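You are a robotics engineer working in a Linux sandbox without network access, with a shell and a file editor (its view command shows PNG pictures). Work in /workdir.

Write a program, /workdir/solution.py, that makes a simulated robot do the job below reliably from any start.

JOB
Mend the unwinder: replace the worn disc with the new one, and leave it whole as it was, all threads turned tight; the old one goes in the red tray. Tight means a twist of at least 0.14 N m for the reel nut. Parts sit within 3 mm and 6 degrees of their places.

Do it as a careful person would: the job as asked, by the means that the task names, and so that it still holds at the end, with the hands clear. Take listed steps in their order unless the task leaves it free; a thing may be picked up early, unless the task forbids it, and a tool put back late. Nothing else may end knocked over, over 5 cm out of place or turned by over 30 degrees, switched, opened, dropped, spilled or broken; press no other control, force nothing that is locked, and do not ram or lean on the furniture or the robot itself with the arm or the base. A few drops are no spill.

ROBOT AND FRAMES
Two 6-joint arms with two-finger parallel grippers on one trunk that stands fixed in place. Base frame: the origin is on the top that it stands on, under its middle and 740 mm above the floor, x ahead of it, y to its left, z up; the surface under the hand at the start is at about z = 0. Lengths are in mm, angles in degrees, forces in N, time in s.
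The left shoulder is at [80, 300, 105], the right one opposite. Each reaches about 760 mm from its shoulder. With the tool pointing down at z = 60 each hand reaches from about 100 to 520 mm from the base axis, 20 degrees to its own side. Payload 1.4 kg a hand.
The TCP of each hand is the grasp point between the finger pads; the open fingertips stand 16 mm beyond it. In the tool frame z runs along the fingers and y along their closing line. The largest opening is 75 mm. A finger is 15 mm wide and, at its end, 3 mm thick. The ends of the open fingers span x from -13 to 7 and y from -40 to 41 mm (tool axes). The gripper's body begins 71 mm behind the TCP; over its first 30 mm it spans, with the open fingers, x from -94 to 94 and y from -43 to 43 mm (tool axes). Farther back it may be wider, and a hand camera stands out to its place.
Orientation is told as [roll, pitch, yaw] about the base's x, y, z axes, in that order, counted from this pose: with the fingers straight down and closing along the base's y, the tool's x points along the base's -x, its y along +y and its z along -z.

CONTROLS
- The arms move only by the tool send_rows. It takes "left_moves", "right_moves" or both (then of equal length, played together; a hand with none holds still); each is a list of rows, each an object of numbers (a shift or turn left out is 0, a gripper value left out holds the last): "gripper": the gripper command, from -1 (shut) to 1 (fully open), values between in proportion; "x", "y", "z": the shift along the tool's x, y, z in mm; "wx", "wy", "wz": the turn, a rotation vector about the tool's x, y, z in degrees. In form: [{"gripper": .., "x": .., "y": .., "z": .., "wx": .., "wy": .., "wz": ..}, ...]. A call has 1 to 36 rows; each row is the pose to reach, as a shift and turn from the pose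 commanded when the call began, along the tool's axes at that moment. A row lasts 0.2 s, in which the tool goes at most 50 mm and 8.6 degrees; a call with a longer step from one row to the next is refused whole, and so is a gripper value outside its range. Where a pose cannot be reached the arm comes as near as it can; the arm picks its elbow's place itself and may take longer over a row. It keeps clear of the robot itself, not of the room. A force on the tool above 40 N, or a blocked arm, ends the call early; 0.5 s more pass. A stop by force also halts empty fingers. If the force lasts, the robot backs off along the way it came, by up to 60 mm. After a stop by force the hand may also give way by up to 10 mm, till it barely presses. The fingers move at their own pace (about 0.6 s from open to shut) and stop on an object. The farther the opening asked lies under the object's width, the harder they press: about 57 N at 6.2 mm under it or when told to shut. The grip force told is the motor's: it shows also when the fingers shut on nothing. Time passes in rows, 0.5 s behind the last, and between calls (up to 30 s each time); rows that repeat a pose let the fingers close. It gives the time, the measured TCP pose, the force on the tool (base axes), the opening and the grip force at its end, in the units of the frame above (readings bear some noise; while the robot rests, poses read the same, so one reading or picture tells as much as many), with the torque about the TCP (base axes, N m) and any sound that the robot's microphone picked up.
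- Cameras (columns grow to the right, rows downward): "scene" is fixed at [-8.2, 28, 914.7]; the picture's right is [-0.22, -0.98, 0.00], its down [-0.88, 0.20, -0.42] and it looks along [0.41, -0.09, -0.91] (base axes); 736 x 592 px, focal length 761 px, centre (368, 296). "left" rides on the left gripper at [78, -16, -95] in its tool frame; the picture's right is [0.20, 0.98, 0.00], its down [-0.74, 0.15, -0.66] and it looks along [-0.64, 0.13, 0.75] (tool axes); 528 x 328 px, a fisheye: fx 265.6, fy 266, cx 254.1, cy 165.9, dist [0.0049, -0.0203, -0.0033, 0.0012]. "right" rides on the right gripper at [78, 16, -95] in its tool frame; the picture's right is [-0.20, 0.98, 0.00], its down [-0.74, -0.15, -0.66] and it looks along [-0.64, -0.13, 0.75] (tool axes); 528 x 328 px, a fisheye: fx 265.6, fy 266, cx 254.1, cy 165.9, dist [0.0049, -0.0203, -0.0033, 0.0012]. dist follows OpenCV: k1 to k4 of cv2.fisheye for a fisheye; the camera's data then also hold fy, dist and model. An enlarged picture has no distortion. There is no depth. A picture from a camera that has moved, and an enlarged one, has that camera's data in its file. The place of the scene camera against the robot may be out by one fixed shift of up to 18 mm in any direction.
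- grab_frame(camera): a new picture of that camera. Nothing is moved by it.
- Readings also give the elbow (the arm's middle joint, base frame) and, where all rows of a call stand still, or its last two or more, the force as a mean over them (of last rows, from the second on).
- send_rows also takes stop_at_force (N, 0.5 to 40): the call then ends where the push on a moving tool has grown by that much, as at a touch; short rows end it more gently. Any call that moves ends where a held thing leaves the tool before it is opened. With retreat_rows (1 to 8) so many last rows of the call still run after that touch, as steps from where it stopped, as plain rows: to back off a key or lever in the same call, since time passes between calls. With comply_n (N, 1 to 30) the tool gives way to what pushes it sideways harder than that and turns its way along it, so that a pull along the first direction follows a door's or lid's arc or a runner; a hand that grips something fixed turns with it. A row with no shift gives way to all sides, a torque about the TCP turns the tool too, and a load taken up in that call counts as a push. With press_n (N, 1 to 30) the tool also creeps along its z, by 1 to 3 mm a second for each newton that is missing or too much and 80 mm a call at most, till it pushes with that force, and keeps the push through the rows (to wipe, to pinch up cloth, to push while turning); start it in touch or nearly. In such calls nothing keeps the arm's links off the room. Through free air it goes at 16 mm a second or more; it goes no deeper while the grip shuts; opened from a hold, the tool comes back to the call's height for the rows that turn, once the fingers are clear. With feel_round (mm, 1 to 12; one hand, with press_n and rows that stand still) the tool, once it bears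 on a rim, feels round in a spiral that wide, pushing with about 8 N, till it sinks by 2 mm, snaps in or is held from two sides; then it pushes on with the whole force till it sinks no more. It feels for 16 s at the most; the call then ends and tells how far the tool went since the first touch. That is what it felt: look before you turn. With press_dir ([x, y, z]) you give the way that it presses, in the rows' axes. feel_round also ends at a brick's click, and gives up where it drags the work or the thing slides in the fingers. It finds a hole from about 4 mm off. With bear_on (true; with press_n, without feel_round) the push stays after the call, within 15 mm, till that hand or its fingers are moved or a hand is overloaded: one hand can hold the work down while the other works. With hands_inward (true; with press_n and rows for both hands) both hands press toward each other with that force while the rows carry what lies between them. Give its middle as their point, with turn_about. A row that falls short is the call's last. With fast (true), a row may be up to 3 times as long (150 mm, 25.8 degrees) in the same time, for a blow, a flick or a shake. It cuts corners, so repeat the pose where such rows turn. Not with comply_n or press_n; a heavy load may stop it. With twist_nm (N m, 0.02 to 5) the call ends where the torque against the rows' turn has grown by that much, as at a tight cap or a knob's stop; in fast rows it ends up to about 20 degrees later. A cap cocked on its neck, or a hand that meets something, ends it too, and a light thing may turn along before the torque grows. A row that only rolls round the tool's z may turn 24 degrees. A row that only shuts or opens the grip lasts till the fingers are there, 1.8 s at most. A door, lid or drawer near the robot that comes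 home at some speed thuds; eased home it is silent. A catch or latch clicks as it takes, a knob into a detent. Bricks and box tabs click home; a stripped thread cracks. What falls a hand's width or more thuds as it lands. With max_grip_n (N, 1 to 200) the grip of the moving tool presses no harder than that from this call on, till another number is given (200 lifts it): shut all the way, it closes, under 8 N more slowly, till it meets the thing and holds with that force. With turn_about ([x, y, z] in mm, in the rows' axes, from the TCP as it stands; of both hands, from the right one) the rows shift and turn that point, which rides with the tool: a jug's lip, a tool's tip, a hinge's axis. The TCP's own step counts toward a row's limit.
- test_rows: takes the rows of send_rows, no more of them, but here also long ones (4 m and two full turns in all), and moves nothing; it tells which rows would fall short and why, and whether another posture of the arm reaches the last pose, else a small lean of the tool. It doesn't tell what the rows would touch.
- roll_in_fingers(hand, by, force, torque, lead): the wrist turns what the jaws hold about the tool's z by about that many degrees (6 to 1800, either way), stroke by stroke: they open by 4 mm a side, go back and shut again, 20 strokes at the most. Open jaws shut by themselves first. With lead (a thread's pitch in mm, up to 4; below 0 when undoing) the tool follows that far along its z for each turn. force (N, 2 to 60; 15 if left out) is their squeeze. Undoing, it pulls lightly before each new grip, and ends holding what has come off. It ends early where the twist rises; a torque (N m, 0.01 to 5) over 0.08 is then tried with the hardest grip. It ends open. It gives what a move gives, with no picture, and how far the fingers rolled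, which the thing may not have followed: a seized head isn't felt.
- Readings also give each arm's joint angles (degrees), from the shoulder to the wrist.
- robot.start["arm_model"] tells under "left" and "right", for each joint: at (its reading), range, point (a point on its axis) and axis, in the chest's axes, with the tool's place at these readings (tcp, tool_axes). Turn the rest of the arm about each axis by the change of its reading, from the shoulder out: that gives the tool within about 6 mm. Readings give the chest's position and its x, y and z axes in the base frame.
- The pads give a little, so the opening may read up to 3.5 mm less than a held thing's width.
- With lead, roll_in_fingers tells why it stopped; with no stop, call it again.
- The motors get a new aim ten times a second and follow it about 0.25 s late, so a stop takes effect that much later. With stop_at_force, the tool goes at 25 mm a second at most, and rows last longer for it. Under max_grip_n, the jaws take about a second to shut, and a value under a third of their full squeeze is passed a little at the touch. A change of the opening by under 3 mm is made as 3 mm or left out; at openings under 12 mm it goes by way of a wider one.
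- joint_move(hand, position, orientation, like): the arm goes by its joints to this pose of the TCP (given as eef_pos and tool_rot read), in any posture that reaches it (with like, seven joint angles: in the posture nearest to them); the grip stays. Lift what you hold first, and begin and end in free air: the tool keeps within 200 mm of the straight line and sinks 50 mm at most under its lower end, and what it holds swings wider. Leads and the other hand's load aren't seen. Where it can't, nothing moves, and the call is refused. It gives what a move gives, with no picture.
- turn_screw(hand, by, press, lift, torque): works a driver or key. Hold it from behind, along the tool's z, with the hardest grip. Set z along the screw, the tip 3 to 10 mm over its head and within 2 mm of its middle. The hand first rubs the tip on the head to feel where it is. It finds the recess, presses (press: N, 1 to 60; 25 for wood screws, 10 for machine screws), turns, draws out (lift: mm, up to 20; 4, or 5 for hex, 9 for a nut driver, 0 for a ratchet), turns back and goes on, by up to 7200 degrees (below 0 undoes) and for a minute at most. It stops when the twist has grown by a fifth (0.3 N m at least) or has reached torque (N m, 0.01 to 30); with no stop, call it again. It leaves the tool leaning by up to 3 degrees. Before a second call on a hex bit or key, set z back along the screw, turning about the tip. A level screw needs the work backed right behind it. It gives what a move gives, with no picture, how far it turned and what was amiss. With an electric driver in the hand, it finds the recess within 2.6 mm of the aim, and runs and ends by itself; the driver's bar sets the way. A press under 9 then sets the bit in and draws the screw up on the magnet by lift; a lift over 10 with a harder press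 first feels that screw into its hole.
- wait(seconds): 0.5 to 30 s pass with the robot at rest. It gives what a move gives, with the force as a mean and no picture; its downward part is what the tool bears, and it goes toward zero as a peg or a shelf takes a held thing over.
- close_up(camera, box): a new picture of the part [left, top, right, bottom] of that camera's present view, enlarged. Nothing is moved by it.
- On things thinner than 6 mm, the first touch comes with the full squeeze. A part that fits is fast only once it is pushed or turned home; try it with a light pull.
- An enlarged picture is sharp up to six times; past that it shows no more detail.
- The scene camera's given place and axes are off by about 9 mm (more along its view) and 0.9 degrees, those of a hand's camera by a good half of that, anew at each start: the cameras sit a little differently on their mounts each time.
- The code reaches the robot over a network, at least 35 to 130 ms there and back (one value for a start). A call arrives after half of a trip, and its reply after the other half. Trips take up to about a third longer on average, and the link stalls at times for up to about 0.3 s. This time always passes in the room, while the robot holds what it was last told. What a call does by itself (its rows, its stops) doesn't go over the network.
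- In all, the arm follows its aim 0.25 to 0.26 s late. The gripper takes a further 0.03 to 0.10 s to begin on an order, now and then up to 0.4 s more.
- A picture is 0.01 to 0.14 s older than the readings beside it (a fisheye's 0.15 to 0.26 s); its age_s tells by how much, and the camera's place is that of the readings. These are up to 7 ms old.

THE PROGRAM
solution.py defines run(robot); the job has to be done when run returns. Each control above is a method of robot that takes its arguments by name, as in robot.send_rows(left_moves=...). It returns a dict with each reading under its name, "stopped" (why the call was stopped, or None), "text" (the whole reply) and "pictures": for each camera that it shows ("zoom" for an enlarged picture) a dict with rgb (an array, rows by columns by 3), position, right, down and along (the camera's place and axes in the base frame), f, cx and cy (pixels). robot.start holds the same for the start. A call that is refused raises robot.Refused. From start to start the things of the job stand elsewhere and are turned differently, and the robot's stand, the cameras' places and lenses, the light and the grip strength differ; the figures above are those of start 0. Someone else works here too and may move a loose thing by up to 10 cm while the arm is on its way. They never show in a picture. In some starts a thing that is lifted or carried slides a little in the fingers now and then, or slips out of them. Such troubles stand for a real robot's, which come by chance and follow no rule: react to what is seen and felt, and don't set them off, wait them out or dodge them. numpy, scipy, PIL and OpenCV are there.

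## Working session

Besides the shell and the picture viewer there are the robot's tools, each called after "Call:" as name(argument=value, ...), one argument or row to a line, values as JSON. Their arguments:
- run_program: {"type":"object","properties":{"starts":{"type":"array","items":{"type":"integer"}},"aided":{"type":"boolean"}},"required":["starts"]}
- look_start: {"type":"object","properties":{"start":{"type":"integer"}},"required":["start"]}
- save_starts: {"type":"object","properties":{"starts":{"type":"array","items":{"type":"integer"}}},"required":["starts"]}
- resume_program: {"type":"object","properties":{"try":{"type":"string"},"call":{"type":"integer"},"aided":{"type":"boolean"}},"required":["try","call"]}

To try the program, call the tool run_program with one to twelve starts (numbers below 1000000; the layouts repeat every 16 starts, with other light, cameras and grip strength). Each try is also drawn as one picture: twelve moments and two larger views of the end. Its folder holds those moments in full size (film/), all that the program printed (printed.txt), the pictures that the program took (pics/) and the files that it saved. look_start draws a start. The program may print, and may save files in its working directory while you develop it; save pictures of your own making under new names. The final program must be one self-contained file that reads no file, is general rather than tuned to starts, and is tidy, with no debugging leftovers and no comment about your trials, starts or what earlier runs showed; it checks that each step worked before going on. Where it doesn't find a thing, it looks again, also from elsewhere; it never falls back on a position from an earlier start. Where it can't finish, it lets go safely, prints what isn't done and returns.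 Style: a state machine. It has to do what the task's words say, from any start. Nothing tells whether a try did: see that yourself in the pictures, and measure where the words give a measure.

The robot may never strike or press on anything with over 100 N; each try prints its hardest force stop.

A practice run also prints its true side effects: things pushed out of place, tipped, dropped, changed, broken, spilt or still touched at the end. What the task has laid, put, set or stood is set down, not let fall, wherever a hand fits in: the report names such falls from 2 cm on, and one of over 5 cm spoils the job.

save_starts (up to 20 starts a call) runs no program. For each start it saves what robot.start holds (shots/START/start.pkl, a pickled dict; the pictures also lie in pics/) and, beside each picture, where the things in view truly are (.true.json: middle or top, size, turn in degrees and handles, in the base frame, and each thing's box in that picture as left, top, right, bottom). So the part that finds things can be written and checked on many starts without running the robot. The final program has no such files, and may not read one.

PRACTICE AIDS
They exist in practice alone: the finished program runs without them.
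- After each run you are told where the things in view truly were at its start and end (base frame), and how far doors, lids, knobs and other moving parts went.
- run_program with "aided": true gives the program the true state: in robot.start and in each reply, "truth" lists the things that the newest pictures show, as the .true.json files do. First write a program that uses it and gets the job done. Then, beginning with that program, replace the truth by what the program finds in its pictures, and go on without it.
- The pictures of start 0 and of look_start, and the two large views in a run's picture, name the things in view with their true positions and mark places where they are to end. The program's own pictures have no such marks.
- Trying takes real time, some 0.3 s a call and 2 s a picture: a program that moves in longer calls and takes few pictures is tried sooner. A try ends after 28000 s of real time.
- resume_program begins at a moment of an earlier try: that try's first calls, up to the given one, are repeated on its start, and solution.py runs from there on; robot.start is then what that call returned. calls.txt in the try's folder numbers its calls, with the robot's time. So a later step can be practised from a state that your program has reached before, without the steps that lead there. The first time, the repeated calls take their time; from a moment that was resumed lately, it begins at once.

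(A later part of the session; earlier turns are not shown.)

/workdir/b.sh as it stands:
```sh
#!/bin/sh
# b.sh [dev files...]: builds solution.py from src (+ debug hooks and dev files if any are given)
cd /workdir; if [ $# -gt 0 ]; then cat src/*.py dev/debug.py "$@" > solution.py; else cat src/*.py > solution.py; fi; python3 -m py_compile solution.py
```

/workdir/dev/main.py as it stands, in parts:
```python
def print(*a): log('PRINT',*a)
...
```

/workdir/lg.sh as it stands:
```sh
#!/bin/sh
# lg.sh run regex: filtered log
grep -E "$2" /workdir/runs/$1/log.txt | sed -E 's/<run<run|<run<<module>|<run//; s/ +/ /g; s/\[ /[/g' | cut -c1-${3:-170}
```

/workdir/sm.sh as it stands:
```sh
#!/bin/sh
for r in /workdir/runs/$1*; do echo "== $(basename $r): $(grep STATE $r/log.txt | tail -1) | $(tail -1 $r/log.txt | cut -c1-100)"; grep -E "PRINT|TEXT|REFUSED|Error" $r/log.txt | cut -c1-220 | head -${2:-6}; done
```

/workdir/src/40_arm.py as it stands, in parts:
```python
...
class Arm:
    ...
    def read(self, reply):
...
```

```bash
cd /workdir && cat > dev/lint.py <<'EOF'
import ast,builtins,symtable,glob,re
src=''.join(open(f).read() for f in sorted(glob.glob('/workdir/src/*.py')))
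top=symtable.symtable(src,'s','exec')
G={s.get_name() for s in top.get_symbols() if s.is_assigned() or s.is_imported() or s.is_namespace()}|set(dir(builtins))
def walk(t):
    for s in t.get_symbols():
        if s.is_referenced() and s.is_global() and s.get_name() not in G: print('undefined',s.get_name(),'in',t.get_name())
        if t.get_type()=='function' and s.is_local() and not s.is_referenced() and s.get_name() not in('_','self') and not any(s.get_name() in [x.get_name() for x in c.get_symbols()] for c in t.get_children()) and not s.get_name().startswith('.'): print('unused local',s.get_name(),'in',t.get_name())
    for c in t.get_children(): walk(c)
walk(top)
tree=ast.parse(src)
defs=[n.name for n in ast.walk(tree) if isinstance(n,(ast.FunctionDef,ast.ClassDef))]+[s for s in G-set(dir(builtins))]
for d in sorted(set(defs)):
    if len(re.findall(r'\b'+d+r'\b',src))<2 and not d.startswith('__'): print('unused',d)
stored={n.attr for n in ast.walk(tree) if isinstance(n,ast.Attribute) and isinstance(n.ctx,ast.Store)}|set(defs)|{n.target.id for n in ast.walk(tree) if isinstance(n,ast.AnnAssign)}|{t.id for n in ast.walk(tree) if isinstance(n,ast.Assign) for t in n.targets if isinstance(t,ast.Name)}
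loaded=set()
for n in ast.walk(tree):
    if isinstance(n,ast.Attribute) and isinstance(n.ctx,ast.Load):
        loaded.add(n.attr)
        b=n.value
        nm=b.id if isinstance(b,ast.Name) else b.attr if isinstance(b,ast.Attribute) else None
        if nm in('self','arm','bench','part','room','hands','view','turner','grasp','main','helper','grip','shape','sight') and n.attr not in stored and n.attr!='_replace': print('attr?',nm,n.attr,n.lineno)
for n in ast.walk(tree):
    if isinstance(n,ast.Attribute) and isinstance(n.ctx,ast.Store) and n.attr not in loaded: print('attr never read',n.attr)
for i,l in enumerate(src.split('\n')):
    if len(l)>100: print('long',i+1,l[:60])
EOF
python3 dev/lint.py; cat dev/off.py | head -40; ls shots | head -40; cat dev/t6.py
```

```text
unused local clear in slopes
unused local radius in fills
unused local z in fills
unused local pose in turns
unused local tilt in locate
unused local others in locate
unused local shifts in locate
unused local pivot in locate_held
unused local shifts in locate_held
unused local shifts in comb
unused local tinted in comb
unused local middle in closer
unused local near in closer
unused local view in scan
unused local postures in scan
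unused local shifts in scan
unused local point in postures
unused local cue in oblong
unused local half in oblong
unused local corners in oblong
unused local origin in rows
unused local band in ease
unused local plausible in through
unused local view in lambda
unused local pose in lambda
unused local others in look_on_spindle
unused local but in blocks
unused local floor in choose
unused local pose in spindle_yaw
unused local outward in thread
unused local pose in seat
unused local top in widest_stroke
attr never read force
long 597 SPINDLE = Shape([Flank(4.96, 34, 99, ANY), Flank(3.88, 104, 
long 1213                     and -14 < part.foot(place)[2] < (95 if a
long 1216                     and sum(apart(middle, tried.at(PADS)) < 
"""offline helpers: loads src, reads run logs"""
import glob,pickle,re,sys,time,os
for _p in sorted(glob.glob('/workdir/src/*.py')): exec(compile(open(_p).read(),_p,'exec'))
np.set_printoptions(precision=2,suppress=True,linewidth=170)
from PIL import Image,ImageDraw
def load(run):
    out=[];f=open((run if run.startswith(('/','runs')) else '/workdir/runs/'+run)+'/log.pkl','rb')
    while True:
        try: e=pickle.load(f)
        except Exception: break
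        if e['kind']=='view': e['fits']=[];out.append(e)
        elif e['kind']=='fit' and out: out[-1]['fits'].append(e)
    return out
def unpack(e):
    d=dict(e['view']);v=View.__new__(View);v.__dict__.update(d);v.rgb=cv2.imdecode(d['png'],1);v.fingers=cv2.imdecode(d['fpng'],0);v.slope_maps={}
    v.smooth=cv2.GaussianBlur(v.rgb.astype(np.float32),(0,0),.8);v.camera=Pose(*d['camera']);v.tool=d['tool'] and Pose(*d['tool']);return v
def dots(im,uv,ok):
    for u,o in zip(uv,ok): cv2.circle(im,tuple(np.round(u*16).astype(int).tolist()),18,(0,255,0) if o else (255,0,255),-1,cv2.LINE_AA,4)
    return im
def overlay(v,shape,pose,others=(),im=None):
    o=Outline(v,shape,pose,others);im=v.rgb.copy() if im is None else im
    if not len(o.points): return im
    e,w=o.search(1.5);return dots(im,o.pixels,(w>0)&(np.abs(e)<1.2))
def sheet(items,cols=4,size=400,out='/workdir/pics/a.png'):
    rows=(len(items)+cols-1)//cols;M=Image.new('RGB',(size*min(cols,len(items)),size*rows))
    for k,(t,a) in enumerate(items):
        i=Image.fromarray(a);s=size/max(i.size);i=i.resize((int(i.width*s),int(i.height*s)),Image.LANCZOS)
        M.paste(i,(size*(k%cols),size*(k//cols)));ImageDraw.Draw(M).text((size*(k%cols)+3,size*(k//cols)+3),str(t),fill=(255,255,0),stroke_width=1,stroke_fill=(0,0,0))
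    M.save(out)
if __name__=='__main__':
    L=load(sys.argv[1])
    if len(sys.argv)==2: print(' | '.join(f"{e['call']} {e['side'][0]} {e['tag'][:22]}" for e in L))
    else:
        items=[]
        for e in L:
            if re.fullmatch(sys.argv[2],str(e['call'])) or (not sys.argv[2][0].isdigit() and re.search(sys.argv[2],e['tag'])):
                v=unpack(e);im=v.rgb.copy()
                if len(sys.argv)<6:
                    for f in e['fits']: dots(im,f['uv'],f['ok'])
                    cv2.drawContours(im,cv2.findContours(v.fingers,cv2.RETR_LIST,cv2.CHAIN_APPROX_SIMPLE)[0],-1,(0,200,255),1)
0
1
10
11
12
13
14
15
2
3
4
5
6
7
8
9
exec(open('/workdir/dev/ba.py').read())
names={'new disc':NEW_DISC,'string reel':REEL,'centring bush':BUSH,'reel nut':NUT,'reel hub':CARRIER,'worn disc':WORN_DISC}
rng=np.random.default_rng(0);good={};neg={}
for run in sorted(glob.glob('runs/'+sys.argv[1]+'*')):
    V=views(run)
    for c,n in re.findall(r'\[(\d+) \d+s\] HAND2? (.*)',open(run+'/log.txt').read()):
        e=V[int(c)];T=e['truth'].get(n);part=names[n]
        if not T: continue
        v=unpack(e);p=np.array(T['centre'])
        if len(sys.argv)>3:
            if rng.random()<.35: continue
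            part=[NUT,BUSH,CARRIER,NEW_DISC,REEL][rng.integers(5)];n=[k for k in names if names[k] is part][0];T=e['truth'].get(n)
            S=[s for s in comb(v,part.shape,part.postures(p*FLAT),70) if not T or apart(s.pose.p,np.array(T['centre']))>35]
            if S: s=S[0];neg.setdefault(n,[]).append(f'{s.evidence:.1f}'+(f'({run[14:]}:{c} q{s.quality:.2f} n{s.points} z{part.foot(s.pose)[2]:.0f})' if s.evidence>2.8 else ''))
            continue
        if not re.search(sys.argv[2],n) or ('unwinder base' in e['truth'] and apart(p,np.array(e['truth']['unwinder base']['centre']))<5): continue
        s=comb(v,part.shape,part.postures((p+rng.uniform(-30,30,3))*FLAT),70)[0];tilt=angle_between(s.pose.axis,UP);d=s.pose.at(UP*part.height/2)-p
        if length(d)<30 and abs(wrap(tilt-T['tilt'],180 if part.shape is DISC else 360))<5: good.setdefault(n,[]).append(f'{s.quality:.2f}/{s.evidence:.1f}')
        else: print(run[14:],c,n[-4:],f'q {s.quality:.2f} n {s.points} tilt {tilt:.0f}/{T["tilt"]}',d.round().astype(int))
for k,v in {**good,**neg}.items(): print(k,*v)
```

```bash
cd /workdir && sed -i "/unused local/d" dev/lint.py && ./b.sh dev/main.py && echo ok
```

```text
ok
```

Call:
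run_program(
  starts=[16,17,19,21,23,26,27,30],
  aided=true,
)

```text
start 16: the program ran to its end; ended at 1547 s after 1133 calls; force stops 0; side effects: none; picture: runs/018_start16/film.png
truly, at the start (base frame, mm): unwinder base middle [370.0, 29.0, 59.0], turned -66.0 degrees; new disc middle [352.0, 233.0, 21.0], turned 79.0 degrees; string reel middle [370.0, 29.0, 70.0], turned -66.0 degrees; centring bush middle [370.0, 29.0, 93.0], turned -66.0 degrees; reel nut middle [370.0, 29.0, 112.0], turned -66.0 degrees; worn disc middle [370.0, 29.0, 35.0], turned -66.0 degrees; red tray top [337.0, -252.0, 4.0], turned 79.0 degrees; spares board middle [352.0, 233.0, 8.0], turned -101.0 degrees; red tray middle [337.0, -252.0, 15.0], turned -101.0 degrees; towel middle [355.0, 529.0, 22.0], its own corners [[264.0, 512.0, 4.0], [318.0, 578.0, 4.0], [304.0, 613.0, 13.0], [484.0, 438.0, 10.0]], 25% lying open; red t-shirt middle [367.0, -594.0, 32.0], its own corners (two of the hem, then the upper outer ends) [[446.0, -590.0, 1.0], [374.0, -598.0, 1.0], [318.0, -496.0, 1.0], [422.0, -671.0, 1.0]], the middle of its top edge [283.0, -572.0, 5.0], 21% lying open; unwinder leaflet middle [615.0, -23.0, 133.0], turned -88.0 degrees
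truly, at the end (base frame, mm): unwinder base middle [370.0, 29.0, 59.0], turned -66.0 degrees; new disc middle [370.0, 29.0, 34.0], turned 52.0 degrees; reel hub middle [370.0, 30.0, 54.0], turned -70.0 degrees; string reel middle [371.0, 30.0, 70.0], turned -65.0 degrees; centring bush middle [370.0, 30.0, 92.0], turned -68.0 degrees; reel nut middle [370.0, 29.0, 111.0], turned 132.0 degrees; worn disc middle [338.0, -254.0, 9.0], turned -99.0 degrees; red tray top [337.0, -252.0, 4.0], turned 79.0 degrees; towel middle [355.0, 529.0, 22.0], its own corners [[264.0, 512.0, 4.0], [318.0, 578.0, 4.0], [304.0, 613.0, 13.0], [484.0, 438.0, 10.0]], 25% lying open; red tray middle [337.0, -252.0, 15.0], turned -101.0 degrees; spares board middle [352.0, 233.0, 8.0], turned -101.0 degrees; red t-shirt middle [367.0, -594.0, 32.0], its own corners (two of the hem, then the upper outer ends) [[446.0, -590.0, 1.0], [374.0, -598.0, 1.0], [318.0, -496.0, 1.0], [422.0, -671.0, 1.0]], the middle of its top edge [283.0, -572.0, 5.0], 21% lying open

start 17: the program ran to its end; ended at 1698 s after 1018 calls; force stops 0; side effects: none; picture: runs/018_start17/film.png
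truly, at the start (base frame, mm): unwinder base middle [290.0, 98.0, 59.0], turned -118.0 degrees; new disc middle [422.0, 391.0, 21.0], turned 92.0 degrees; string reel middle [290.0, 98.0, 70.0], turned -118.0 degrees; centring bush middle [290.0, 98.0, 93.0], turned -118.0 degrees; reel nut middle [290.0, 98.0, 112.0], turned -118.0 degrees; red tray top [377.0, -103.0, 4.0], turned 116.0 degrees; spares board middle [422.0, 391.0, 8.0], turned -88.0 degrees; red t-shirt middle [417.0, -444.0, 32.0], its own corners (two of the hem, then the upper outer ends) [[496.0, -440.0, 1.0], [424.0, -448.0, 1.0], [368.0, -346.0, 1.0], [472.0, -521.0, 1.0]], the middle of its top edge [333.0, -422.0, 5.0], 21% lying open; red tray middle [377.0, -103.0, 15.0], turned -64.0 degrees; unwinder leaflet middle [624.0, 126.0, 133.0], turned -86.0 degrees; towel middle [405.0, 679.0, 22.0], its own corners [[314.0, 662.0, 4.0], [368.0, 728.0, 4.0], [354.0, 763.0, 13.0], [534.0, 588.0, 10.0]], 25% lying open
truly, at the end (base frame, mm): unwinder base middle [290.0, 98.0, 59.0], turned -118.0 degrees; new disc middle [290.0, 98.0, 35.0], turned 26.0 degrees; reel hub middle [290.0, 98.0, 54.0], turned -121.0 degrees; string reel middle [290.0, 98.0, 70.0], turned -118.0 degrees; centring bush middle [290.0, 98.0, 92.0], turned -114.0 degrees; reel nut middle [290.0, 98.0, 111.0], turned 64.0 degrees; worn disc middle [379.0, -102.0, 9.0], turned -148.0 degrees; red tray top [377.0, -103.0, 4.0], turned 116.0 degrees; red t-shirt middle [417.0, -444.0, 32.0], its own corners (two of the hem, then the upper outer ends) [[496.0, -440.0, 1.0], [424.0, -448.0, 1.0], [368.0, -346.0, 1.0], [472.0, -521.0, 1.0]], the middle of its top edge [333.0, -422.0, 5.0], 21% lying open; spares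 board middle [422.0, 391.0, 8.0], turned -88.0 degrees; towel middle [405.0, 679.0, 22.0], its own corners [[314.0, 662.0, 4.0], [368.0, 728.0, 4.0], [354.0, 763.0, 13.0], [534.0, 588.0, 10.0]], 25% lying open; red tray middle [377.0, -103.0, 15.0], turned -64.0 degrees

start 19: the program ran to its end; ended at 1378 s after 945 calls; force stops 0; side effects: none; picture: runs/018_start19/film.png
truly, at the start (base frame, mm): unwinder base middle [297.0, -123.0, 59.0], turned -79.0 degrees; new disc middle [303.0, 182.0, 21.0], turned 66.0 degrees; string reel middle [297.0, -123.0, 70.0], turned -79.0 degrees; centring bush middle [297.0, -123.0, 93.0], turned -79.0 degrees; reel nut middle [297.0, -123.0, 112.0], turned -79.0 degrees; red tray top [290.0, -332.0, 4.0], turned 66.0 degrees; red tray middle [290.0, -332.0, 15.0], turned -114.0 degrees; spares board middle [303.0, 182.0, 8.0], turned -114.0 degrees; towel middle [305.0, 479.0, 22.0], its own corners [[214.0, 462.0, 4.0], [268.0, 528.0, 4.0], [254.0, 563.0, 13.0], [434.0, 388.0, 10.0]], 25% lying open; unwinder leaflet middle [520.0, -76.0, 133.0], turned -89.0 degrees; red t-shirt middle [317.0, -644.0, 32.0], its own corners (two of the hem, then the upper outer ends) [[396.0, -640.0, 1.0], [324.0, -648.0, 1.0], [268.0, -546.0, 1.0], [372.0, -721.0, 1.0]], the middle of its top edge [233.0, -622.0, 5.0], 21% lying open
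truly, at the end (base frame, mm): unwinder base middle [297.0, -123.0, 59.0], turned -79.0 degrees; new disc middle [297.0, -124.0, 34.0], turned 33.0 degrees; string reel middle [297.0, -123.0, 70.0], turned -72.0 degrees; centring bush middle [297.0, -123.0, 92.0], turned -76.0 degrees; reel nut middle [297.0, -123.0, 111.0], turned 108.0 degrees; worn disc middle [291.0, -333.0, 9.0], turned -96.0 degrees; red tray top [290.0, -332.0, 4.0], turned 66.0 degrees; towel middle [305.0, 479.0, 22.0], its own corners [[214.0, 462.0, 4.0], [268.0, 528.0, 4.0], [254.0, 563.0, 13.0], [434.0, 388.0, 10.0]], 25% lying open; red tray middle [290.0, -332.0, 15.0], turned -114.0 degrees; red t-shirt middle [317.0, -644.0, 32.0], its own corners (two of the hem, then the upper outer ends) [[396.0, -640.0, 1.0], [324.0, -648.0, 1.0], [268.0, -546.0, 1.0], [372.0, -721.0, 1.0]], the middle of its top edge [233.0, -622.0, 5.0], 21% lying open; spares board middle [303.0, 182.0, 8.0], turned -114.0 degrees; unwinder leaflet middle [525.0, -72.0, 133.0], turned -91.0 degrees

start 21: the program ran to its end; ended at 2272 s after 1754 calls; force stops 0; side effects: none; picture: runs/018_start21/film.png
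truly, at the start (base frame, mm): unwinder base middle [351.0, -148.0, 59.0], turned -73.0 degrees; new disc middle [358.0, 78.0, 21.0], turned 101.0 degrees; string reel middle [351.0, -148.0, 70.0], turned -73.0 degrees; centring bush middle [351.0, -148.0, 93.0], turned -73.0 degrees; reel nut middle [351.0, -148.0, 112.0], turned -73.0 degrees; red tray top [311.0, -410.0, 4.0], turned 70.0 degrees; towel middle [305.0, 379.0, 22.0], its own corners [[214.0, 362.0, 4.0], [268.0, 428.0, 4.0], [254.0, 463.0, 13.0], [434.0, 288.0, 10.0]], 25% lying open; unwinder leaflet middle [557.0, -260.0, 133.0], turned -87.0 degrees; red tray middle [311.0, -410.0, 15.0], turned -110.0 degrees; spares board middle [358.0, 78.0, 8.0], turned -79.0 degrees
truly, at the end (base frame, mm): unwinder base middle [351.0, -148.0, 59.0], turned -73.0 degrees; new disc middle [358.0, 78.0, 21.0], turned 101.0 degrees; reel hub middle [380.0, -289.0, 16.0], turned -100.0 degrees; string reel middle [213.0, -22.0, 22.0], turned -39.0 degrees; centring bush middle [139.0, 82.0, 10.0], turned -25.0 degrees; reel nut middle [250.0, -530.0, 9.0], turned -131.0 degrees; worn disc middle [312.0, -414.0, 9.0], turned -136.0 degrees; red tray top [314.0, -413.0, 4.0], turned 70.0 degrees; towel middle [305.0, 379.0, 22.0], its own corners [[214.0, 362.0, 4.0], [268.0, 428.0, 4.0], [254.0, 463.0, 13.0], [434.0, 288.0, 10.0]], 25% lying open; red tray middle [314.0, -413.0, 15.0], turned -110.0 degrees; unwinder leaflet middle [557.0, -260.0, 133.0], turned -87.0 degrees; spares board middle [358.0, 78.0, 8.0], turned -79.0 degrees; red t-shirt middle [317.0, -744.0, 32.0], its own corners (two of the hem, then the upper outer ends) [[396.0, -740.0, 1.0], [324.0, -748.0, 1.0], [268.0, -646.0, 1.0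], [372.0, -821.0, 1.0]], the middle of its top edge [233.0, -722.0, 5.0], 21% lying open

start 23: the program ran to its end; ended at 1496 s after 1066 calls; force stops 0; side effects: none; picture: runs/018_start23/film.png
truly, at the start (base frame, mm): unwinder base middle [387.0, -72.0, 59.0], turned -135.0 degrees; new disc middle [362.0, 196.0, 21.0], turned 126.0 degrees; string reel middle [387.0, -72.0, 70.0], turned -135.0 degrees; centring bush middle [387.0, -72.0, 93.0], turned -135.0 degrees; reel nut middle [387.0, -72.0, 112.0], turned -135.0 degrees; red tray top [382.0, -337.0, 4.0], turned 126.0 degrees; red tray middle [382.0, -337.0, 15.0], turned -54.0 degrees; spares board middle [362.0, 196.0, 8.0], turned -54.0 degrees; towel middle [355.0, 479.0, 22.0], its own corners [[264.0, 462.0, 4.0], [318.0, 528.0, 4.0], [304.0, 563.0, 13.0], [484.0, 388.0, 10.0]], 25% lying open; unwinder leaflet middle [609.0, -60.0, 133.0], turned -92.0 degrees; red t-shirt middle [367.0, -644.0, 32.0], its own corners (two of the hem, then the upper outer ends) [[446.0, -640.0, 1.0], [374.0, -648.0, 1.0], [318.0, -546.0, 1.0], [422.0, -721.0, 1.0]], the middle of its top edge [283.0, -622.0, 5.0], 21% lying open
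truly, at the end (base frame, mm): unwinder base middle [387.0, -72.0, 59.0], turned -135.0 degrees; new disc middle [387.0, -71.0, 35.0], turned 94.0 degrees; string reel middle [386.0, -73.0, 70.0], turned -134.0 degrees; centring bush middle [387.0, -72.0, 92.0], turned -137.0 degrees; reel nut middle [387.0, -72.0, 111.0], turned 119.0 degrees; worn disc middle [375.0, -339.0, 9.0], turned 176.0 degrees; red tray top [382.0, -337.0, 4.0], turned 126.0 degrees; towel middle [355.0, 479.0, 22.0], its own corners [[264.0, 462.0, 4.0], [318.0, 528.0, 4.0], [304.0, 563.0, 13.0], [484.0, 388.0, 10.0]], 25% lying open; red tray middle [382.0, -337.0, 15.0], turned -54.0 degrees; spares board middle [362.0, 196.0, 8.0], turned -54.0 degrees; red t-shirt middle [367.0, -644.0, 32.0], its own corners (two of the hem, then the upper outer ends) [[446.0, -640.0, 1.0], [374.0, -648.0, 1.0], [318.0, -546.0, 1.0], [422.0, -721.0, 1.0]], the middle of its top edge [283.0, -622.0, 5.0], 21% lying open

start 26: the program ran to its end; ended at 1404 s after 1093 calls; force stops 0; side effects: none; picture: runs/018_start26/film.png
truly, at the start (base frame, mm): unwinder base middle [317.0, 3.0, 59.0], turned -62.0 degrees; new disc middle [240.0, 272.0, 21.0], turned 83.0 degrees; string reel middle [317.0, 3.0, 70.0], turned -62.0 degrees; centring bush middle [317.0, 3.0, 93.0], turned -62.0 degrees; reel nut middle [317.0, 3.0, 112.0], turned -62.0 degrees; worn disc middle [317.0, 3.0, 35.0], turned -62.0 degrees; red tray top [291.0, -269.0, 4.0], turned 115.0 degrees; red tray middle [291.0, -269.0, 15.0], turned -65.0 degrees; spares board middle [240.0, 272.0, 8.0], turned -97.0 degrees; unwinder leaflet middle [527.0, 37.0, 133.0], turned -90.0 degrees; red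 t-shirt middle [267.0, -544.0, 32.0], its own corners (two of the hem, then the upper outer ends) [[346.0, -540.0, 1.0], [274.0, -548.0, 1.0], [218.0, -446.0, 1.0], [322.0, -621.0, 1.0]], the middle of its top edge [183.0, -522.0, 5.0], 21% lying open; towel middle [255.0, 579.0, 22.0], its own corners [[164.0, 562.0, 4.0], [218.0, 628.0, 4.0], [204.0, 663.0, 13.0], [384.0, 488.0, 10.0]], 25% lying open
truly, at the end (base frame, mm): unwinder base middle [317.0, 3.0, 59.0], turned -62.0 degrees; new disc middle [317.0, 3.0, 34.0], turned 3.0 degrees; reel hub middle [317.0, 4.0, 54.0], turned -62.0 degrees; string reel middle [317.0, 3.0, 70.0], turned -63.0 degrees; centring bush middle [317.0, 4.0, 92.0], turned -63.0 degrees; reel nut middle [317.0, 3.0, 111.0], turned 123.0 degrees; worn disc middle [298.0, -270.0, 9.0], turned -79.0 degrees; red tray top [291.0, -269.0, 4.0], turned 115.0 degrees; red t-shirt middle [267.0, -544.0, 32.0], its own corners (two of the hem, then the upper outer ends) [[346.0, -540.0, 1.0], [274.0, -548.0, 1.0], [218.0, -446.0, 1.0], [322.0, -621.0, 1.0]], the middle of its top edge [183.0, -522.0, 5.0], 21% lying open; red tray middle [291.0, -269.0, 15.0], turned -65.0 degrees; spares board middle [240.0, 272.0, 8.0], turned -97.0 degrees; towel middle [255.0, 579.0, 22.0], its own corners [[164.0, 562.0, 4.0], [218.0, 628.0, 4.0], [204.0, 663.0, 13.0], [384.0, 488.0, 10.0]], 25% lying open

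start 27: the program ran to its end; ended at 1336 s after 950 calls; force stops 0; side effects: none; picture: runs/018_start27/film.png
truly, at the start (base frame, mm): unwinder base middle [179.0, -97.0, 59.0], turned -98.0 degrees; new disc middle [361.0, 117.0, 21.0], turned 111.0 degrees; string reel middle [179.0, -97.0, 70.0], turned -98.0 degrees; centring bush middle [179.0, -97.0, 93.0], turned -98.0 degrees; reel nut middle [179.0, -97.0, 112.0], turned -98.0 degrees; red tray top [318.0, -360.0, 4.0], turned 123.0 degrees; red tray middle [318.0, -360.0, 15.0], turned -57.0 degrees; towel middle [355.0, 429.0, 22.0], its own corners [[264.0, 412.0, 4.0], [318.0, 478.0, 4.0], [304.0, 513.0, 13.0], [484.0, 338.0, 10.0]], 25% lying open; spares board middle [361.0, 117.0, 8.0], turned -69.0 degrees; unwinder leaflet middle [580.0, -101.0, 133.0], turned -92.0 degrees; red t-shirt middle [367.0, -694.0, 32.0], its own corners (two of the hem, then the upper outer ends) [[446.0, -690.0, 1.0], [374.0, -698.0, 1.0], [318.0, -596.0, 1.0], [422.0, -771.0, 1.0]], the middle of its top edge [283.0, -672.0, 5.0], 21% lying open
truly, at the end (base frame, mm): unwinder base middle [179.0, -97.0, 59.0], turned -98.0 degrees; new disc middle [179.0, -97.0, 35.0], turned 70.0 degrees; string reel middle [179.0, -98.0, 70.0], turned -105.0 degrees; centring bush middle [179.0, -98.0, 92.0], turned -98.0 degrees; reel nut middle [179.0, -97.0, 111.0], turned 115.0 degrees; worn disc middle [317.0, -362.0, 9.0], turned -168.0 degrees; red tray top [318.0, -360.0, 4.0], turned 123.0 degrees; towel middle [355.0, 429.0, 22.0], its own corners [[264.0, 412.0, 4.0], [318.0, 478.0, 4.0], [304.0, 513.0, 13.0], [484.0, 338.0, 10.0]], 25% lying open; red tray middle [318.0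, -360.0, 15.0], turned -57.0 degrees; red t-shirt middle [367.0, -694.0, 32.0], its own corners (two of the hem, then the upper outer ends) [[446.0, -690.0, 1.0], [374.0, -698.0, 1.0], [318.0, -596.0, 1.0], [422.0, -771.0, 1.0]], the middle of its top edge [283.0, -672.0, 5.0], 21% lying open; spares board middle [361.0, 117.0, 8.0], turned -69.0 degrees

start 30: the program ran to its end; ended at 1558 s after 983 calls; force stops 0; side effects: none; picture: runs/018_start30/film.png
truly, at the start (base frame, mm): unwinder base middle [165.0, 2.0, 59.0], turned -77.0 degrees; new disc middle [355.0, 251.0, 21.0], turned 95.0 degrees; string reel middle [165.0, 2.0, 70.0], turned -77.0 degrees; centring bush middle [165.0, 2.0, 93.0], turned -77.0 degrees; reel nut middle [165.0, 2.0, 112.0], turned -77.0 degrees; red tray top [283.0, -253.0, 4.0], turned 102.0 degrees; spares board middle [355.0, 251.0, 8.0], turned -85.0 degrees; red tray middle [283.0, -253.0, 15.0], turned -78.0 degrees; unwinder leaflet middle [514.0, -55.0, 133.0], turned -90.0 degrees; towel middle [305.0, 529.0, 22.0], its own corners [[214.0, 512.0, 4.0], [268.0, 578.0, 4.0], [254.0, 613.0, 13.0], [434.0, 438.0, 10.0]], 25% lying open; red t-shirt middle [317.0, -594.0, 32.0], its own corners (two of the hem, then the upper outer ends) [[396.0, -590.0, 1.0], [324.0, -598.0, 1.0], [268.0, -496.0, 1.0], [372.0, -671.0, 1.0]], the middle of its top edge [233.0, -572.0, 5.0], 21% lying open
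truly, at the end (base frame, mm): unwinder base middle [165.0, 2.0, 59.0], turned -77.0 degrees; new disc middle [165.0, 2.0, 34.0], turned 28.0 degrees; string reel middle [165.0, 2.0, 70.0], turned -86.0 degrees; centring bush middle [165.0, 2.0, 92.0], turned -72.0 degrees; reel nut middle [165.0, 2.0, 111.0], turned 122.0 degrees; worn disc middle [282.0, -257.0, 9.0], turned -156.0 degrees; red tray top [287.0, -255.0, 4.0], turned 102.0 degrees; towel middle [305.0, 529.0, 22.0], its own corners [[214.0, 512.0, 4.0], [268.0, 578.0, 4.0], [254.0, 613.0, 13.0], [434.0, 438.0, 10.0]], 25% lying open; red tray middle [287.0, -255.0, 15.0], turned -78.0 degrees; spares board middle [355.0, 251.0, 8.0], turned -85.0 degrees; red t-shirt middle [317.0, -594.0, 32.0], its own corners (two of the hem, then the upper outer ends) [[396.0, -590.0, 1.0], [324.0, -598.0, 1.0], [268.0, -496.0, 1.0], [372.0, -671.0, 1.0]], the middle of its top edge [233.0, -572.0, 5.0], 21% lying open; unwinder leaflet middle [514.0, -55.0, 133.0], turned -90.0 degrees
```

```bash
cd /workdir; ./sm.sh 018 12
```

```text
== 018_start16: [1120 1530s] STATE inspect  real 2429 | [1133 1547s] END real 2444
[604 862s] PRINT Trouble: the reel does not go down the spindle.
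[628 927s] PRINT Trouble: the reel does not go down the spindle.
[731 1113s] PRINT Trouble: the reel nut does not sit in its place.
[1095 1509s] PRINT Trouble: the reel nut is not to be seen on the spindle.
[1105 1517s] PRINT Trouble: the reel nut is not to be seen on the spindle.
[1115 1525s] PRINT Trouble: the reel nut is not to be seen on the spindle.
[1133 1547s] PRINT The unwinder is mended, its nut is tight and the worn disc is in the tray.
== 018_start17: [1005 1678s] STATE inspect  real 2821 | [1018 1698s] END real 2840
[587 934s] PRINT Trouble: the centring bush does not go down the spindle.
[608 988s] PRINT Trouble: the centring bush does not go down the spindle.
[629 1041s] PRINT Trouble: the centring bush does not go down the spindle.
[650 1092s] PRINT Trouble: the centring bush does not go down the spindle.
[671 1145s] PRINT Trouble: the centring bush does not go down the spindle.
[693 1200s] PRINT Trouble: the centring bush does not go down the spindle.
[714 1251s] PRINT Trouble: the centring bush does not go down the spindle.
[736 1306s] PRINT Trouble: the centring bush does not go down the spindle.
[1018 1698s] PRINT The unwinder is mended, its nut is tight and the worn disc is in the tray.
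== 018_start19: [932 1364s] STATE inspect  real 2028 | [945 1378s] END real 2042
[605 908s] PRINT Trouble: the reel does not go down the spindle.
[945 1378s] PRINT The unwinder is mended, its nut is tight and the worn disc is in the tray.
== 018_start21: [1747 2264s] STATE recover  real 2208 | [1754 2272s] END real 2214
[468 630s] PRINT Trouble: the new disc is not where it was.
[607 812s]   TEXT send_rows ['the left forearm leant on something, up to 14 N', 'stops so far: 1', 'stopped in row 6 (left hand): the arm was blocked (forearm on something outside); the commanded pose is now the measured
[607 812s] PRINT Trouble: the left arm was stopped: stopped in row 6 (left hand): the arm was blocked (forearm on something outside); the commanded pose is now the measured one.
[608 814s]   TEXT wait ['stops so far: 1'] None
[609 815s]   TEXT send_rows ['stops so far: 1'] None
[610 815s]   TEXT send_rows ['stops so far: 1'] None
[611 817s]   TEXT send_rows ['the left forearm leant on something, up to 5 N', 'stops so far: 1'] None
[612 818s]   TEXT send_rows ['stops so far: 1'] None
[613 819s]   TEXT joint_move ['stops so far: 1'] None
[614 822s]   TEXT send_rows ['stops so far: 1'] None
[615 823s]   TEXT wait ['stops so far: 1'] None
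[616 824s]   TEXT wait ['stops so far: 1'] None
== 018_start23: [1053 1481s] STATE inspect  real 2207 | [1066 1496s] END real 2222
[612 899s] PRINT Trouble: the reel does not go down the spindle.
[695 1047s]   TEXT send_rows ['heard: thud', 'stopped in row 8 (right hand): the held thing left the tool; the commanded pose is now the measured one'] stopped in row 8 (right hand): the held thing left the tool; the com
[695 1047s] PRINT Trouble: the right arm was stopped: stopped in row 8 (right hand): the held thing left the tool; the commanded pose is now the measured one.
[1066 1496s] PRINT The unwinder is mended, its nut is tight and the worn disc is in the tray.
== 018_start26: [1087 1396s] STATE recover  real 2132 | [1093 1404s] END real 2137
[997 1324s] PRINT Trouble: the reel nut is not to be seen on the spindle.
[1007 1332s] PRINT Trouble: the reel nut is not to be seen on the spindle.
[1017 1340s] PRINT Trouble: the reel nut is not to be seen on the spindle.
[1027 1348s] PRINT Trouble: the reel nut is not to be seen on the spindle.
[1037 1356s] PRINT Trouble: the reel nut is not to be seen on the spindle.
[1047 1364s] PRINT Trouble: the reel nut is not to be seen on the spindle.
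[1057 1372s] PRINT Trouble: the reel nut is not to be seen on the spindle.
[1067 1380s] PRINT Trouble: the reel nut is not to be seen on the spindle.
[1077 1388s] PRINT Trouble: the reel nut is not to be seen on the spindle.
[1087 1396s] PRINT Trouble: the reel nut is not to be seen on the spindle.
[1093 1404s] PRINT Not done: inspect.
== 018_start27: [937 1321s] STATE inspect  real 1900 | [950 1336s] END real 1915
[369 479s]   TEXT send_rows ['stopped in row 9 (right hand): the held thing left the tool; the commanded pose is now the measured one'] stopped in row 9 (right hand): the held thing left the tool; the commanded pose is n
[369 479s] PRINT Trouble: the right arm was stopped: stopped in row 9 (right hand): the held thing left the tool; the commanded pose is now the measured one.
[661 959s] PRINT Trouble: the reel nut is not to be seen from close by.
[950 1336s] PRINT The unwinder is mended, its nut is tight and the worn disc is in the tray.
== 018_start30: [969 1540s] STATE inspect  real 2316 | [983 1558s] END real 2332
[547 839s] PRINT Trouble: the reel does not go down the spindle.
[575 919s] PRINT Trouble: the reel does not go down the spindle.
[609 966s] PRINT Trouble: the reel is not to be seen from close by.
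[656 1078s] PRINT Trouble: the reel does not go down the spindle.
[983 1558s] PRINT The unwinder is mended, its nut is tight and the worn disc is in the tray.
```

```bash
cd /workdir && ./lg.sh 018_start19 '^\[(58[5-9]|59[0-9]|60[0-9]|61[0-9]|62[0-9]) ' 200 | sed -E 's/dq \[[^]]*\] //' | head -50; diff <(sed -n '/def seat/,/^class NutTurner/p' /tmp/src_before/60_*) /dev/null | cut -c3- | head -50
```

```text
[585 834s] CHOSE spindle_yaw<threading_ya r yaw 0 lean 20 w 41 cost 0 at [288. -124.7 82.7]
[586 834s] see sight_spindle<thread<fit q=0.92 n=165 at [288.2 -124.9 -0.2] off [-0. -0.4 -0.7] [0.2 -0.2 -0.1]
[587 839s] r ease<settle<thread p [285.2 -126.4 170.5] miss [-1.6 -0.5 -2.8] [-0.4 0.5 0. ] F [-0.2 0.1 -1.6] Mz 0.01 w 40.8 57.7
[588 842s] r ease<settle<thread p [285.9 -126.9 172.8] miss [-0.9 -1. -0.4] [-0.2 0.4 -0.1] F [0.2 0.5 -1.5] Mz 0.01 w 40.8 58.3
[589 846s] r ease<settle<thread p [286.4 -127.5 172.1] miss [-0.4 -1.6 -1.2] [-0.1 0.1 -0. ] F [-0.4 0. -2.5] Mz -0.01 w 40.8 57.9
[590 849s] r ease<settle<thread p [286.7 -126.5 173.3] miss [-0.1 -0.6 0. ] [-0.1 0.1 0. ] F [0. -0.6 -2. ] Mz 0.02 w 40.8 57.4
[591 853s] r ease<thread<fit p [287.4 -125.7 158.8] miss [0.6 0.1 0.5] [-0.3 0.1 -0.3] F [1.5 1.4 0.2] Mz 0.0 w 40.8 57.5
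[591 853s] THREAD True
[592 855s] r ease<seat<fit p [286.2 -125.9 143.1] miss [-0.7 -0.1 0.3] [-0.2 0.3 -0.1] F [0. 0.1 -2.1] Mz 0.01 w 40.8 57.4
[593 858s] r ease<seat<fit p [285.9 -126.5 123.1] miss [-1. -0.8 0.4] [-0.1 0.2 -0.1] F [0.6 -0.4 -0.7] Mz -0.01 w 40.8 57.6
[594 862s] r ease<seat<fit p [287.5 -125. 117.4] miss [0.5 0.6 14.7] [1.3 -1.6 -0.4] F [-2.2 -1.5 5. ] Mz 0.0 w 40.8 57.5
[596 871s] r ease<seat<fit p [289.6 -122.2 116.2] miss [2.6 3.5 13.5] [1.6 -1.9 0. ] F [-1.6 -1.4 3.4] Mz -0.01 w 40.8 57.0
[598 880s] r ease<seat<fit p [288.4 -123.2 104.3] miss [1.4 2.4 1.6] [0.8 -0.5 0.2] F [0.4 -0.2 -1.1] Mz 0.03 w 40.8 58.1
[599 882s] r ease<seat<fit p [289.2 -123.7 102. ] miss [2.2 1.9 8.6] [1.1 -0.8 -0.3] F [-0.4 0.3 2.7] Mz -0.04 w 40.8 57.3
[601 890s] r ease<seat<fit p [288.8 -123.4 101.3] miss [1.8 2.3 7.9] [0.9 -0.8 -0. ] F [-0.4 -0.5 2.3] Mz 0.0 w 40.8 57.1
[603 899s] r ease<seat<fit p [288.8 -123.5 101.2] miss [1.8 2.1 7.8] [0.8 -0.9 -0.1] F [-1.7 -1.5 2.9] Mz 0.0 w 40.8 56.9
[605 908s] r ease<seat<fit p [289.1 -123.8 101.2] miss [2.1 1.9 7.7] [0.7 -0.7 0.1] F [-1.3 -0.7 2.3] Mz 0.04 w 40.8 57.1
[605 908s] PRINT Trouble: the reel does not go down the spindle.
[605 908s] STATE recover real 1264
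[607 914s] r ease<recover p [288.4 -124.5 191. ] miss [-0.6 -0.6 -1.6] [0.1 -0.1 -0. ] F [-0.4 -0.2 -2.4] Mz 0.07 w 40.8 57.5
[608 914s] r travel<rise<recover p [287.5 -125.4 190.9] miss [-1.7 -1.7 -1.6] [0.2 -0.2 -0.1] F [-2.5 -2.2 -4. ] Mz 0.01 w 40.8 57.1
[609 915s] STATE fit reel real 1277
[610 915s] CHOSE spindle_yaw<threading_ya r yaw 0 lean 20 w 41 cost 0 at [288. -125.2 82. ]
[611 916s] r travel<thread<fit p [287.4 -125. 191.5] miss [0.7 0.9 -1.3] [0.5 -0.3 0.1] F [-1.4 -1.7 -2.6] Mz -0.01 w 40.8 56.8
[614 918s] see check_hold<thread<fit q=0.84 n=237 at [283.1 -128.8 140.9] off [-1.6 -1.6 0.2] [-5.9 6. 0.1]
[614 918s] HOLD True reel [0.3 2.1 35.1] lean 28.0 roll 0.8
[615 918s] CHOSE spindle_yaw<threading_ya r yaw 0 lean 28 w 41 cost 0 at [288. -125.2 82. ]
[616 918s] see sight_spindle<thread<fit q=0.86 n=154 at [287.2 -124.9 -0.7] off [-1. -0.5 -0.5] [0.4 0. 0.1]
[617 923s] r ease<settle<thread p [283.8 -128.9 170.4] miss [-0.9 -1. -2. ] [-0.3 0.6 -0.1] F [-0.8 -0.3 -2.1] Mz -0.01 w 40.6 55.5
[618 927s] r ease<settle<thread p [284.4 -127.8 170.8] miss [-0.3 0. -1.6] [-0.2 0.1 -0.1] F [-0.4 0.1 -1.5] Mz 0.0 w 40.6 55.9
[619 930s] r ease<settle<thread p [285. -127.5 172.4] miss [0.3 0.4 0. ] [0. 0.3 -0.1] F [1.6 -0.1 -0.6] Mz -0.02 w 40.6 55.7
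[620 933s] r ease<thread<fit p [283.1 -128.4 157.6] miss [-1.6 -0.7 0.3] [-0.2 0. 0.1] F [-0.8 0.5 -1.1] Mz -0.05 w 40.6 56.2
[620 933s] THREAD True
[621 936s] r ease<seat<fit p [283.1 -128.3 141.1] miss [-1.6 -0.8 -0.6] [-0.2 0.2 0.2] F [0. -0.1 -2. ] Mz 0.01 w 40.6 56.1
[622 939s] r ease<seat<fit p [284.1 -127.4 120.8] miss [-0.7 -0.1 -0.8] [-0.2 0.1 0.2] F [0. 0.4 -1.7] Mz -0.02 w 40.6 55.7
[623 942s] r ease<seat<fit p [284. -126.8 101.7] miss [-0.9 0.3 0.1] [-0.3 -0.2 0.1] F [1.2 1.6 -0.9] Mz 0.02 w 40.6 55.3
[624 945s] r ease<seat<fit p [284.3 -127.1 98.3] miss [-0.5 -0.1 5.7] [0.3 -0.7 -0.1] F [-1.1 -0.1 3.2] Mz 0.0 w 40.3 55.6
[625 946s] r travel<let_go<seat p [284.2 -126.6 98.7] miss [-0.2 0.5 0.4] [-0.1 -0.1 0.1] F [0.7 0. -1. ] Mz -0.01 w 40.3 55.8
[626 947s] r grip<let_go<seat p [284.2 -126.6 98.8] miss [-0.2 0.5 0.5] [-0.1 -0.1 0.1] F [1.8 1.4 0.1] Mz 0.03 w 61.4 0.1
[627 949s] r ease<seat<fit p [288. -124.5 128. ] miss [3.7 2.6 5.7] [0.6 -1.2 0. ] F [0.3 0.8 -0.1] Mz -0.02 w 61.4 0.1
[628 950s] r travel<rise<seat p [289.9 -121. 161.9] miss [3.8 4.5 3.8] [1.9 -2.1 0.2] F [-1.4 -1.9 -2.1] Mz 0.0 w 61.4 0.2
[629 951s] r travel<look_on_spindle<find_missing p [285.9 -124.4 170.2] miss [-0.3 1.3 4. ] [1.5 -1.2 0.3] F [-3. -2.9 -2.1] Mz -0.05 w 74.9 0.1
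```

```bash
cd /workdir; grep -h -A42 'def seat' /tmp/src_before/*.py | head -60; for r in 16 17 23 26 27 30; do echo == $r; awk '/STATE fit reel real/{p=1} /STATE fit centring/{p=0} p' runs/018_start$r/log.txt | grep -E 'HOLD|ease<seat|PRINT' | sed -E 's/dq \[[^]]*\] //; s/ +/ /g; s/\[ /[/g; s/ease<seat<fit p \[[-0-9.]+ [-0-9.]+ /z [/; s/\] \[[^]]*\] F/] F/; s/Mz.*//' | head -12; done
```

```text
== 16
[581 797s] HOLD True reel [0.7 -1.3 35. ] lean 19.7 roll 0.2
[588 805s] HOLD True reel [0.7 -1.3 35. ] lean 19.8 roll 0.3
[596 826s] l z [138.9] miss [0.1 0.4 -2.2] F [0.1 0.2 -1. ] 
[597 830s] l z [121.1] miss [0.8 0.5 0. ] F [1. -1.5 -1. ] 
[598 833s] l z [119.9] miss [-0.5 0.7 18.7] F [-0.8 0.4 6.6] 
[600 842s] l z [120.3] miss [-0. 0.1 19.2] F [-0.6 0.4 6.4] 
[602 852s] l z [119.9] miss [0.1 -0.5 18.8] F [-0.2 1.8 4.9] 
[604 862s] l z [118.4] miss [1.1 -1.3 17.3] F [-0.8 0.5 3.2] 
[604 862s] PRINT Trouble: the reel does not go down the spindle.
[612 871s] HOLD True reel [0.7 -1.4 34.9] lean 20.4 roll 0.4
[620 892s] l z [143.7] miss [0.2 0. 1.4] F [-2.1 0.7 -2.2] 
[621 895s] l z [121.4] miss [-0.3 1.2 -0.9] F [0.3 0.4 -2.3] 
== 17
[522 780s] HOLD True reel [1.3 -0.4 35.4] lean 20.4 roll -0.4
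[528 787s] HOLD True reel [1.3 -0.4 35.3] lean 20.4 roll -0.2
[535 805s] l z [141.5] miss [-1. 1. -1.] F [-0.3 0.1 -1.2] 
[536 808s] l z [122.2] miss [-1. 1.1 -0.3] F [0.2 -0.6 -2.1] 
[537 812s] l z [120.1] miss [-0.6 0.8 17.6] F [-2.2 0.4 8.4] 
[539 821s] l z [120. ] miss [-0. 0.2 17.6] F [-1.4 0.5 8.4] 
[541 831s] l z [118.4] miss [0.8 -0.2 16. ] F [-1.1 0.5 6.4] 
[543 840s] l z [103.1] miss [1.1 -0.7 0.6] F [0.8 -0.2 -0.8] 
[544 843s] l z [99.4] miss [1. -0.7 5.8] F [0.9 -0.4 1.1] 
[547 846s] l z [127.7] miss [2.2 -2.6 4.3] F [0.5 -0.6 0. ] 
== 23
[590 835s] HOLD True reel [-0. 0.1 34. ] lean 19.5 roll -0.5
[596 842s] HOLD True reel [-0. 0.1 34. ] lean 19.5 roll -0.5
[604 864s] r z [136.9] miss [1.5 -0.2 -1.4] F [2.1 1.6 -0.5] 
[605 867s] r z [118.1] miss [-0. -1. -0.1] F [-0.4 -0.5 -1.5] 
[606 870s] r z [117.2] miss [-0.9 -1.5 18.9] F [-0.9 -0.4 5.7] 
[608 880s] r z [117.1] miss [-0.5 -0.4 18.8] F [-1.3 -1.9 4.7] 
[610 890s] r z [117.2] miss [0.3 -0.9 18.9] F [-1.3 -0.2 7.1] 
[612 899s] r z [117.3] miss [0.8 0.5 19. ] F [-3. -2. 4.2] 
[612 899s] PRINT Trouble: the reel does not go down the spindle.
[620 909s] HOLD True reel [-0. 0.3 34. ] lean 20.8 roll 0.0
[627 927s] r z [143.5] miss [-1.4 -0.7 0.1] F [-0.7 0.2 -2.8] 
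[628 930s] r z [122.9] miss [0.3 0.2 -0.5] F [0.6 0.8 -1.6] 
== 26
[595 818s] HOLD True reel [0.2 -0.6 35.9] lean 19.8 roll 0.2
[602 826s] HOLD True reel [0.2 -0.6 35.9] lean 19.8 roll 0.2
[609 844s] l z [143.3] miss [1. -0.5 -1.3] F [-1. 1.1 -3.3] 
[610 847s] l z [124.3] miss [-0. -0.6 -0.3] F [0.2 -0.4 -1.8] 
[611 850s] l z [104.6] miss [0.4 -0.1 -0. ] F [0.7 -1.5 -0.1] 
[612 852s] l z [99.9] miss [-0.1 -0.5 5. ] F [0.6 -1.5 2.3] 
[615 856s] l z [127.2] miss [2.5 -2.8 3.2] F [-0.9 0.7 0.6] 
== 27
[588 826s] HOLD True reel [0.1 0.4 33.8] lean 20.2 roll 0.2
[594 833s] HOLD True reel [0.1 0.4 33.8] lean 20.3 roll 0.2
[601 851s] r z [143.1] miss [-0.1 -0.9 0.3] F [-0.2 0.4 -1.6] 
[602 854s] r z [123.5] miss [-0.4 -1.6 0.7] F [0.1 1.4 -2.4] 
[603 857s] r z [116.8] miss [-1.2 -0.9 14. ] F [-1.6 -2.8 7.7] 
[605 866s] r z [116.8] miss [-0.5 -0.4 14. ] F [-1. -2.5 9.5] 
[607 875s] r z [103. ] miss [0.1 -0.3 0.2] F [0.6 0.8 -0.9] 
[608 877s] r z [97.3] miss [-0.1 -0.1 5. ] F [-0.2 -0.5 3. ] 
[611 881s] r z [124.9] miss [2.9 5.4 3.6] F [0.1 0.3 0.3] 
== 30
[519 752s] HOLD True reel [1.1 -1. 35.6] lean 20.5 roll -0.3
[525 759s] HOLD True reel [1.2 -1. 35.6] lean 20.5 roll -0.3
[532 777s] l z [141. ] miss [0. 0.5 -1.6] F [-0.4 0.3 -1.6] 
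[533 780s] l z [122.2] miss [-0.2 1. -0.4] F [0.9 0.3 -2.1] 
[534 783s] l z [118. ] miss [0.5 -2.2 15.5] F [-0.5 0.9 6.5] 
[536 793s] l z [117.2] miss [1.4 -4.6 14.7] F [-1. -0.6 5.8] 
[538 802s] l z [116.5] miss [1.2 -5.9 13.9] F [-0.1 1.2 3.6] 
[540 811s] l z [107. ] miss [0.8 -4.1 4.4] F [-0.1 1.1 -1.6] 
[541 813s] l z [105.7] miss [1.2 -3.7 10.9] F [-0.4 0.9 3.5] 
[543 822s] l z [104.9] miss [1.4 -3.7 10.1] F [-0.3 0.9 3. ] 
[545 830s] l z [104.6] miss [1.3 -3.8 9.8] F [-0.4 0.5 2.2] 
[547 839s] l z [103.9] miss [1.1 -3.8 9. ] F [0.3 0.9 2.6] 
```

```bash
cd /workdir && ls /tmp/src_before; grep -n 'def ' /tmp/src_before/60_* | head -30; grep -h -B28 -A16 'does not go' /tmp/src_before/6*.py | tail -62
```

```text
10_basics.py
20_vision.py
30_parts.py
40_arm.py
50_bench.py
60_hands.py
70_job.py
5:def grasp(bench, arm, part, place, yaw):
15:def take_off(bench, arm, part, height):
27:def pick_up(bench, arm, part):
51:def rise(arm):
61:def set_down(bench, arm, point):
84:def put_on(bench, arm, rest):
88:    def at(height):
91:    def reached():
120:def feel_round(arm, pose, width):
131:    def __init__(self, bench, arm, height):
139:    def pose(self, yaw, above=0.0):
143:    def widest_stroke(self):
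151:    def measure(self):
155:    def take_hold(self, yaw):
162:    def stroke(self, way):
171:    def is_free(self):
179:    def release(self):
    bench.loose[part] = bench.sight(arm, part.shape, bench.loose[part], 8, 3) or bench.loose[part]
    rise(arm)


def put_on(bench, arm, rest):
    """Thread the held part onto the spindle and lower it until it rests at that height."""
    part = arm.held

    def at(height):
        return arm.presenting(arm.station @ upright(UP * height), yaw)

    def reached():
        return arm.station.local(arm.pose.at(arm.in_hand.p))[2]

    bench.visit_unwinder(arm)
    yaw = bench.free_yaw(arm, arm.station.at(UP * rest), part)
    bench.check_hold(arm)
    arm.travel(at(HIGH))
    arm.settle(at(SPINDLE_TIP + 15), within=2.5, tail=4)
    bench.check_hold(arm)
    bench.sight_unwinder(arm)
    arm.settle(at(SPINDLE_TIP + 3.5), within=0.7)
    for height in [*np.arange(SPINDLE_TIP - 11, rest, -16), rest - 5]:
        arm.ease(at(height), stride=2 if height > 100 else 3, tail=2)
        for width in (1.5, 3.0, 5.0, None):
            if reached() < max(height + 6, rest + 3):
                break
            if width is None:
                raise Trouble(f"the {part.name} does not go down the spindle")
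            feel_round(arm, at(max(height, reached() - 7)), width)
            arm.ease(at(height), tail=2)
    arm.let_go(min(part.width + 20, WIDEST))
    bench.stack.append(part)
    arm.ease(arm.goal.moved(UP * 24), stride=6, tail=1)
    seen = arm.station.inverse() @ bench.sight_on_spindle(arm, part, rest)
    rise(arm)
    if abs(seen.p[2] - rest) > 3 or angle_between(seen.axis, UP) > 6:
        raise Trouble(f"the {part.name} does not sit in its place")


def feel_round(arm, pose, width):
    """Rub the held part round in a growing spiral, so that its hole finds the spindle."""
    shares = np.linspace(0.3, 1, 30)
    arm.ease(*[pose.moved(width * share * heading(1050 * share)) for share in shares], tail=0)
```

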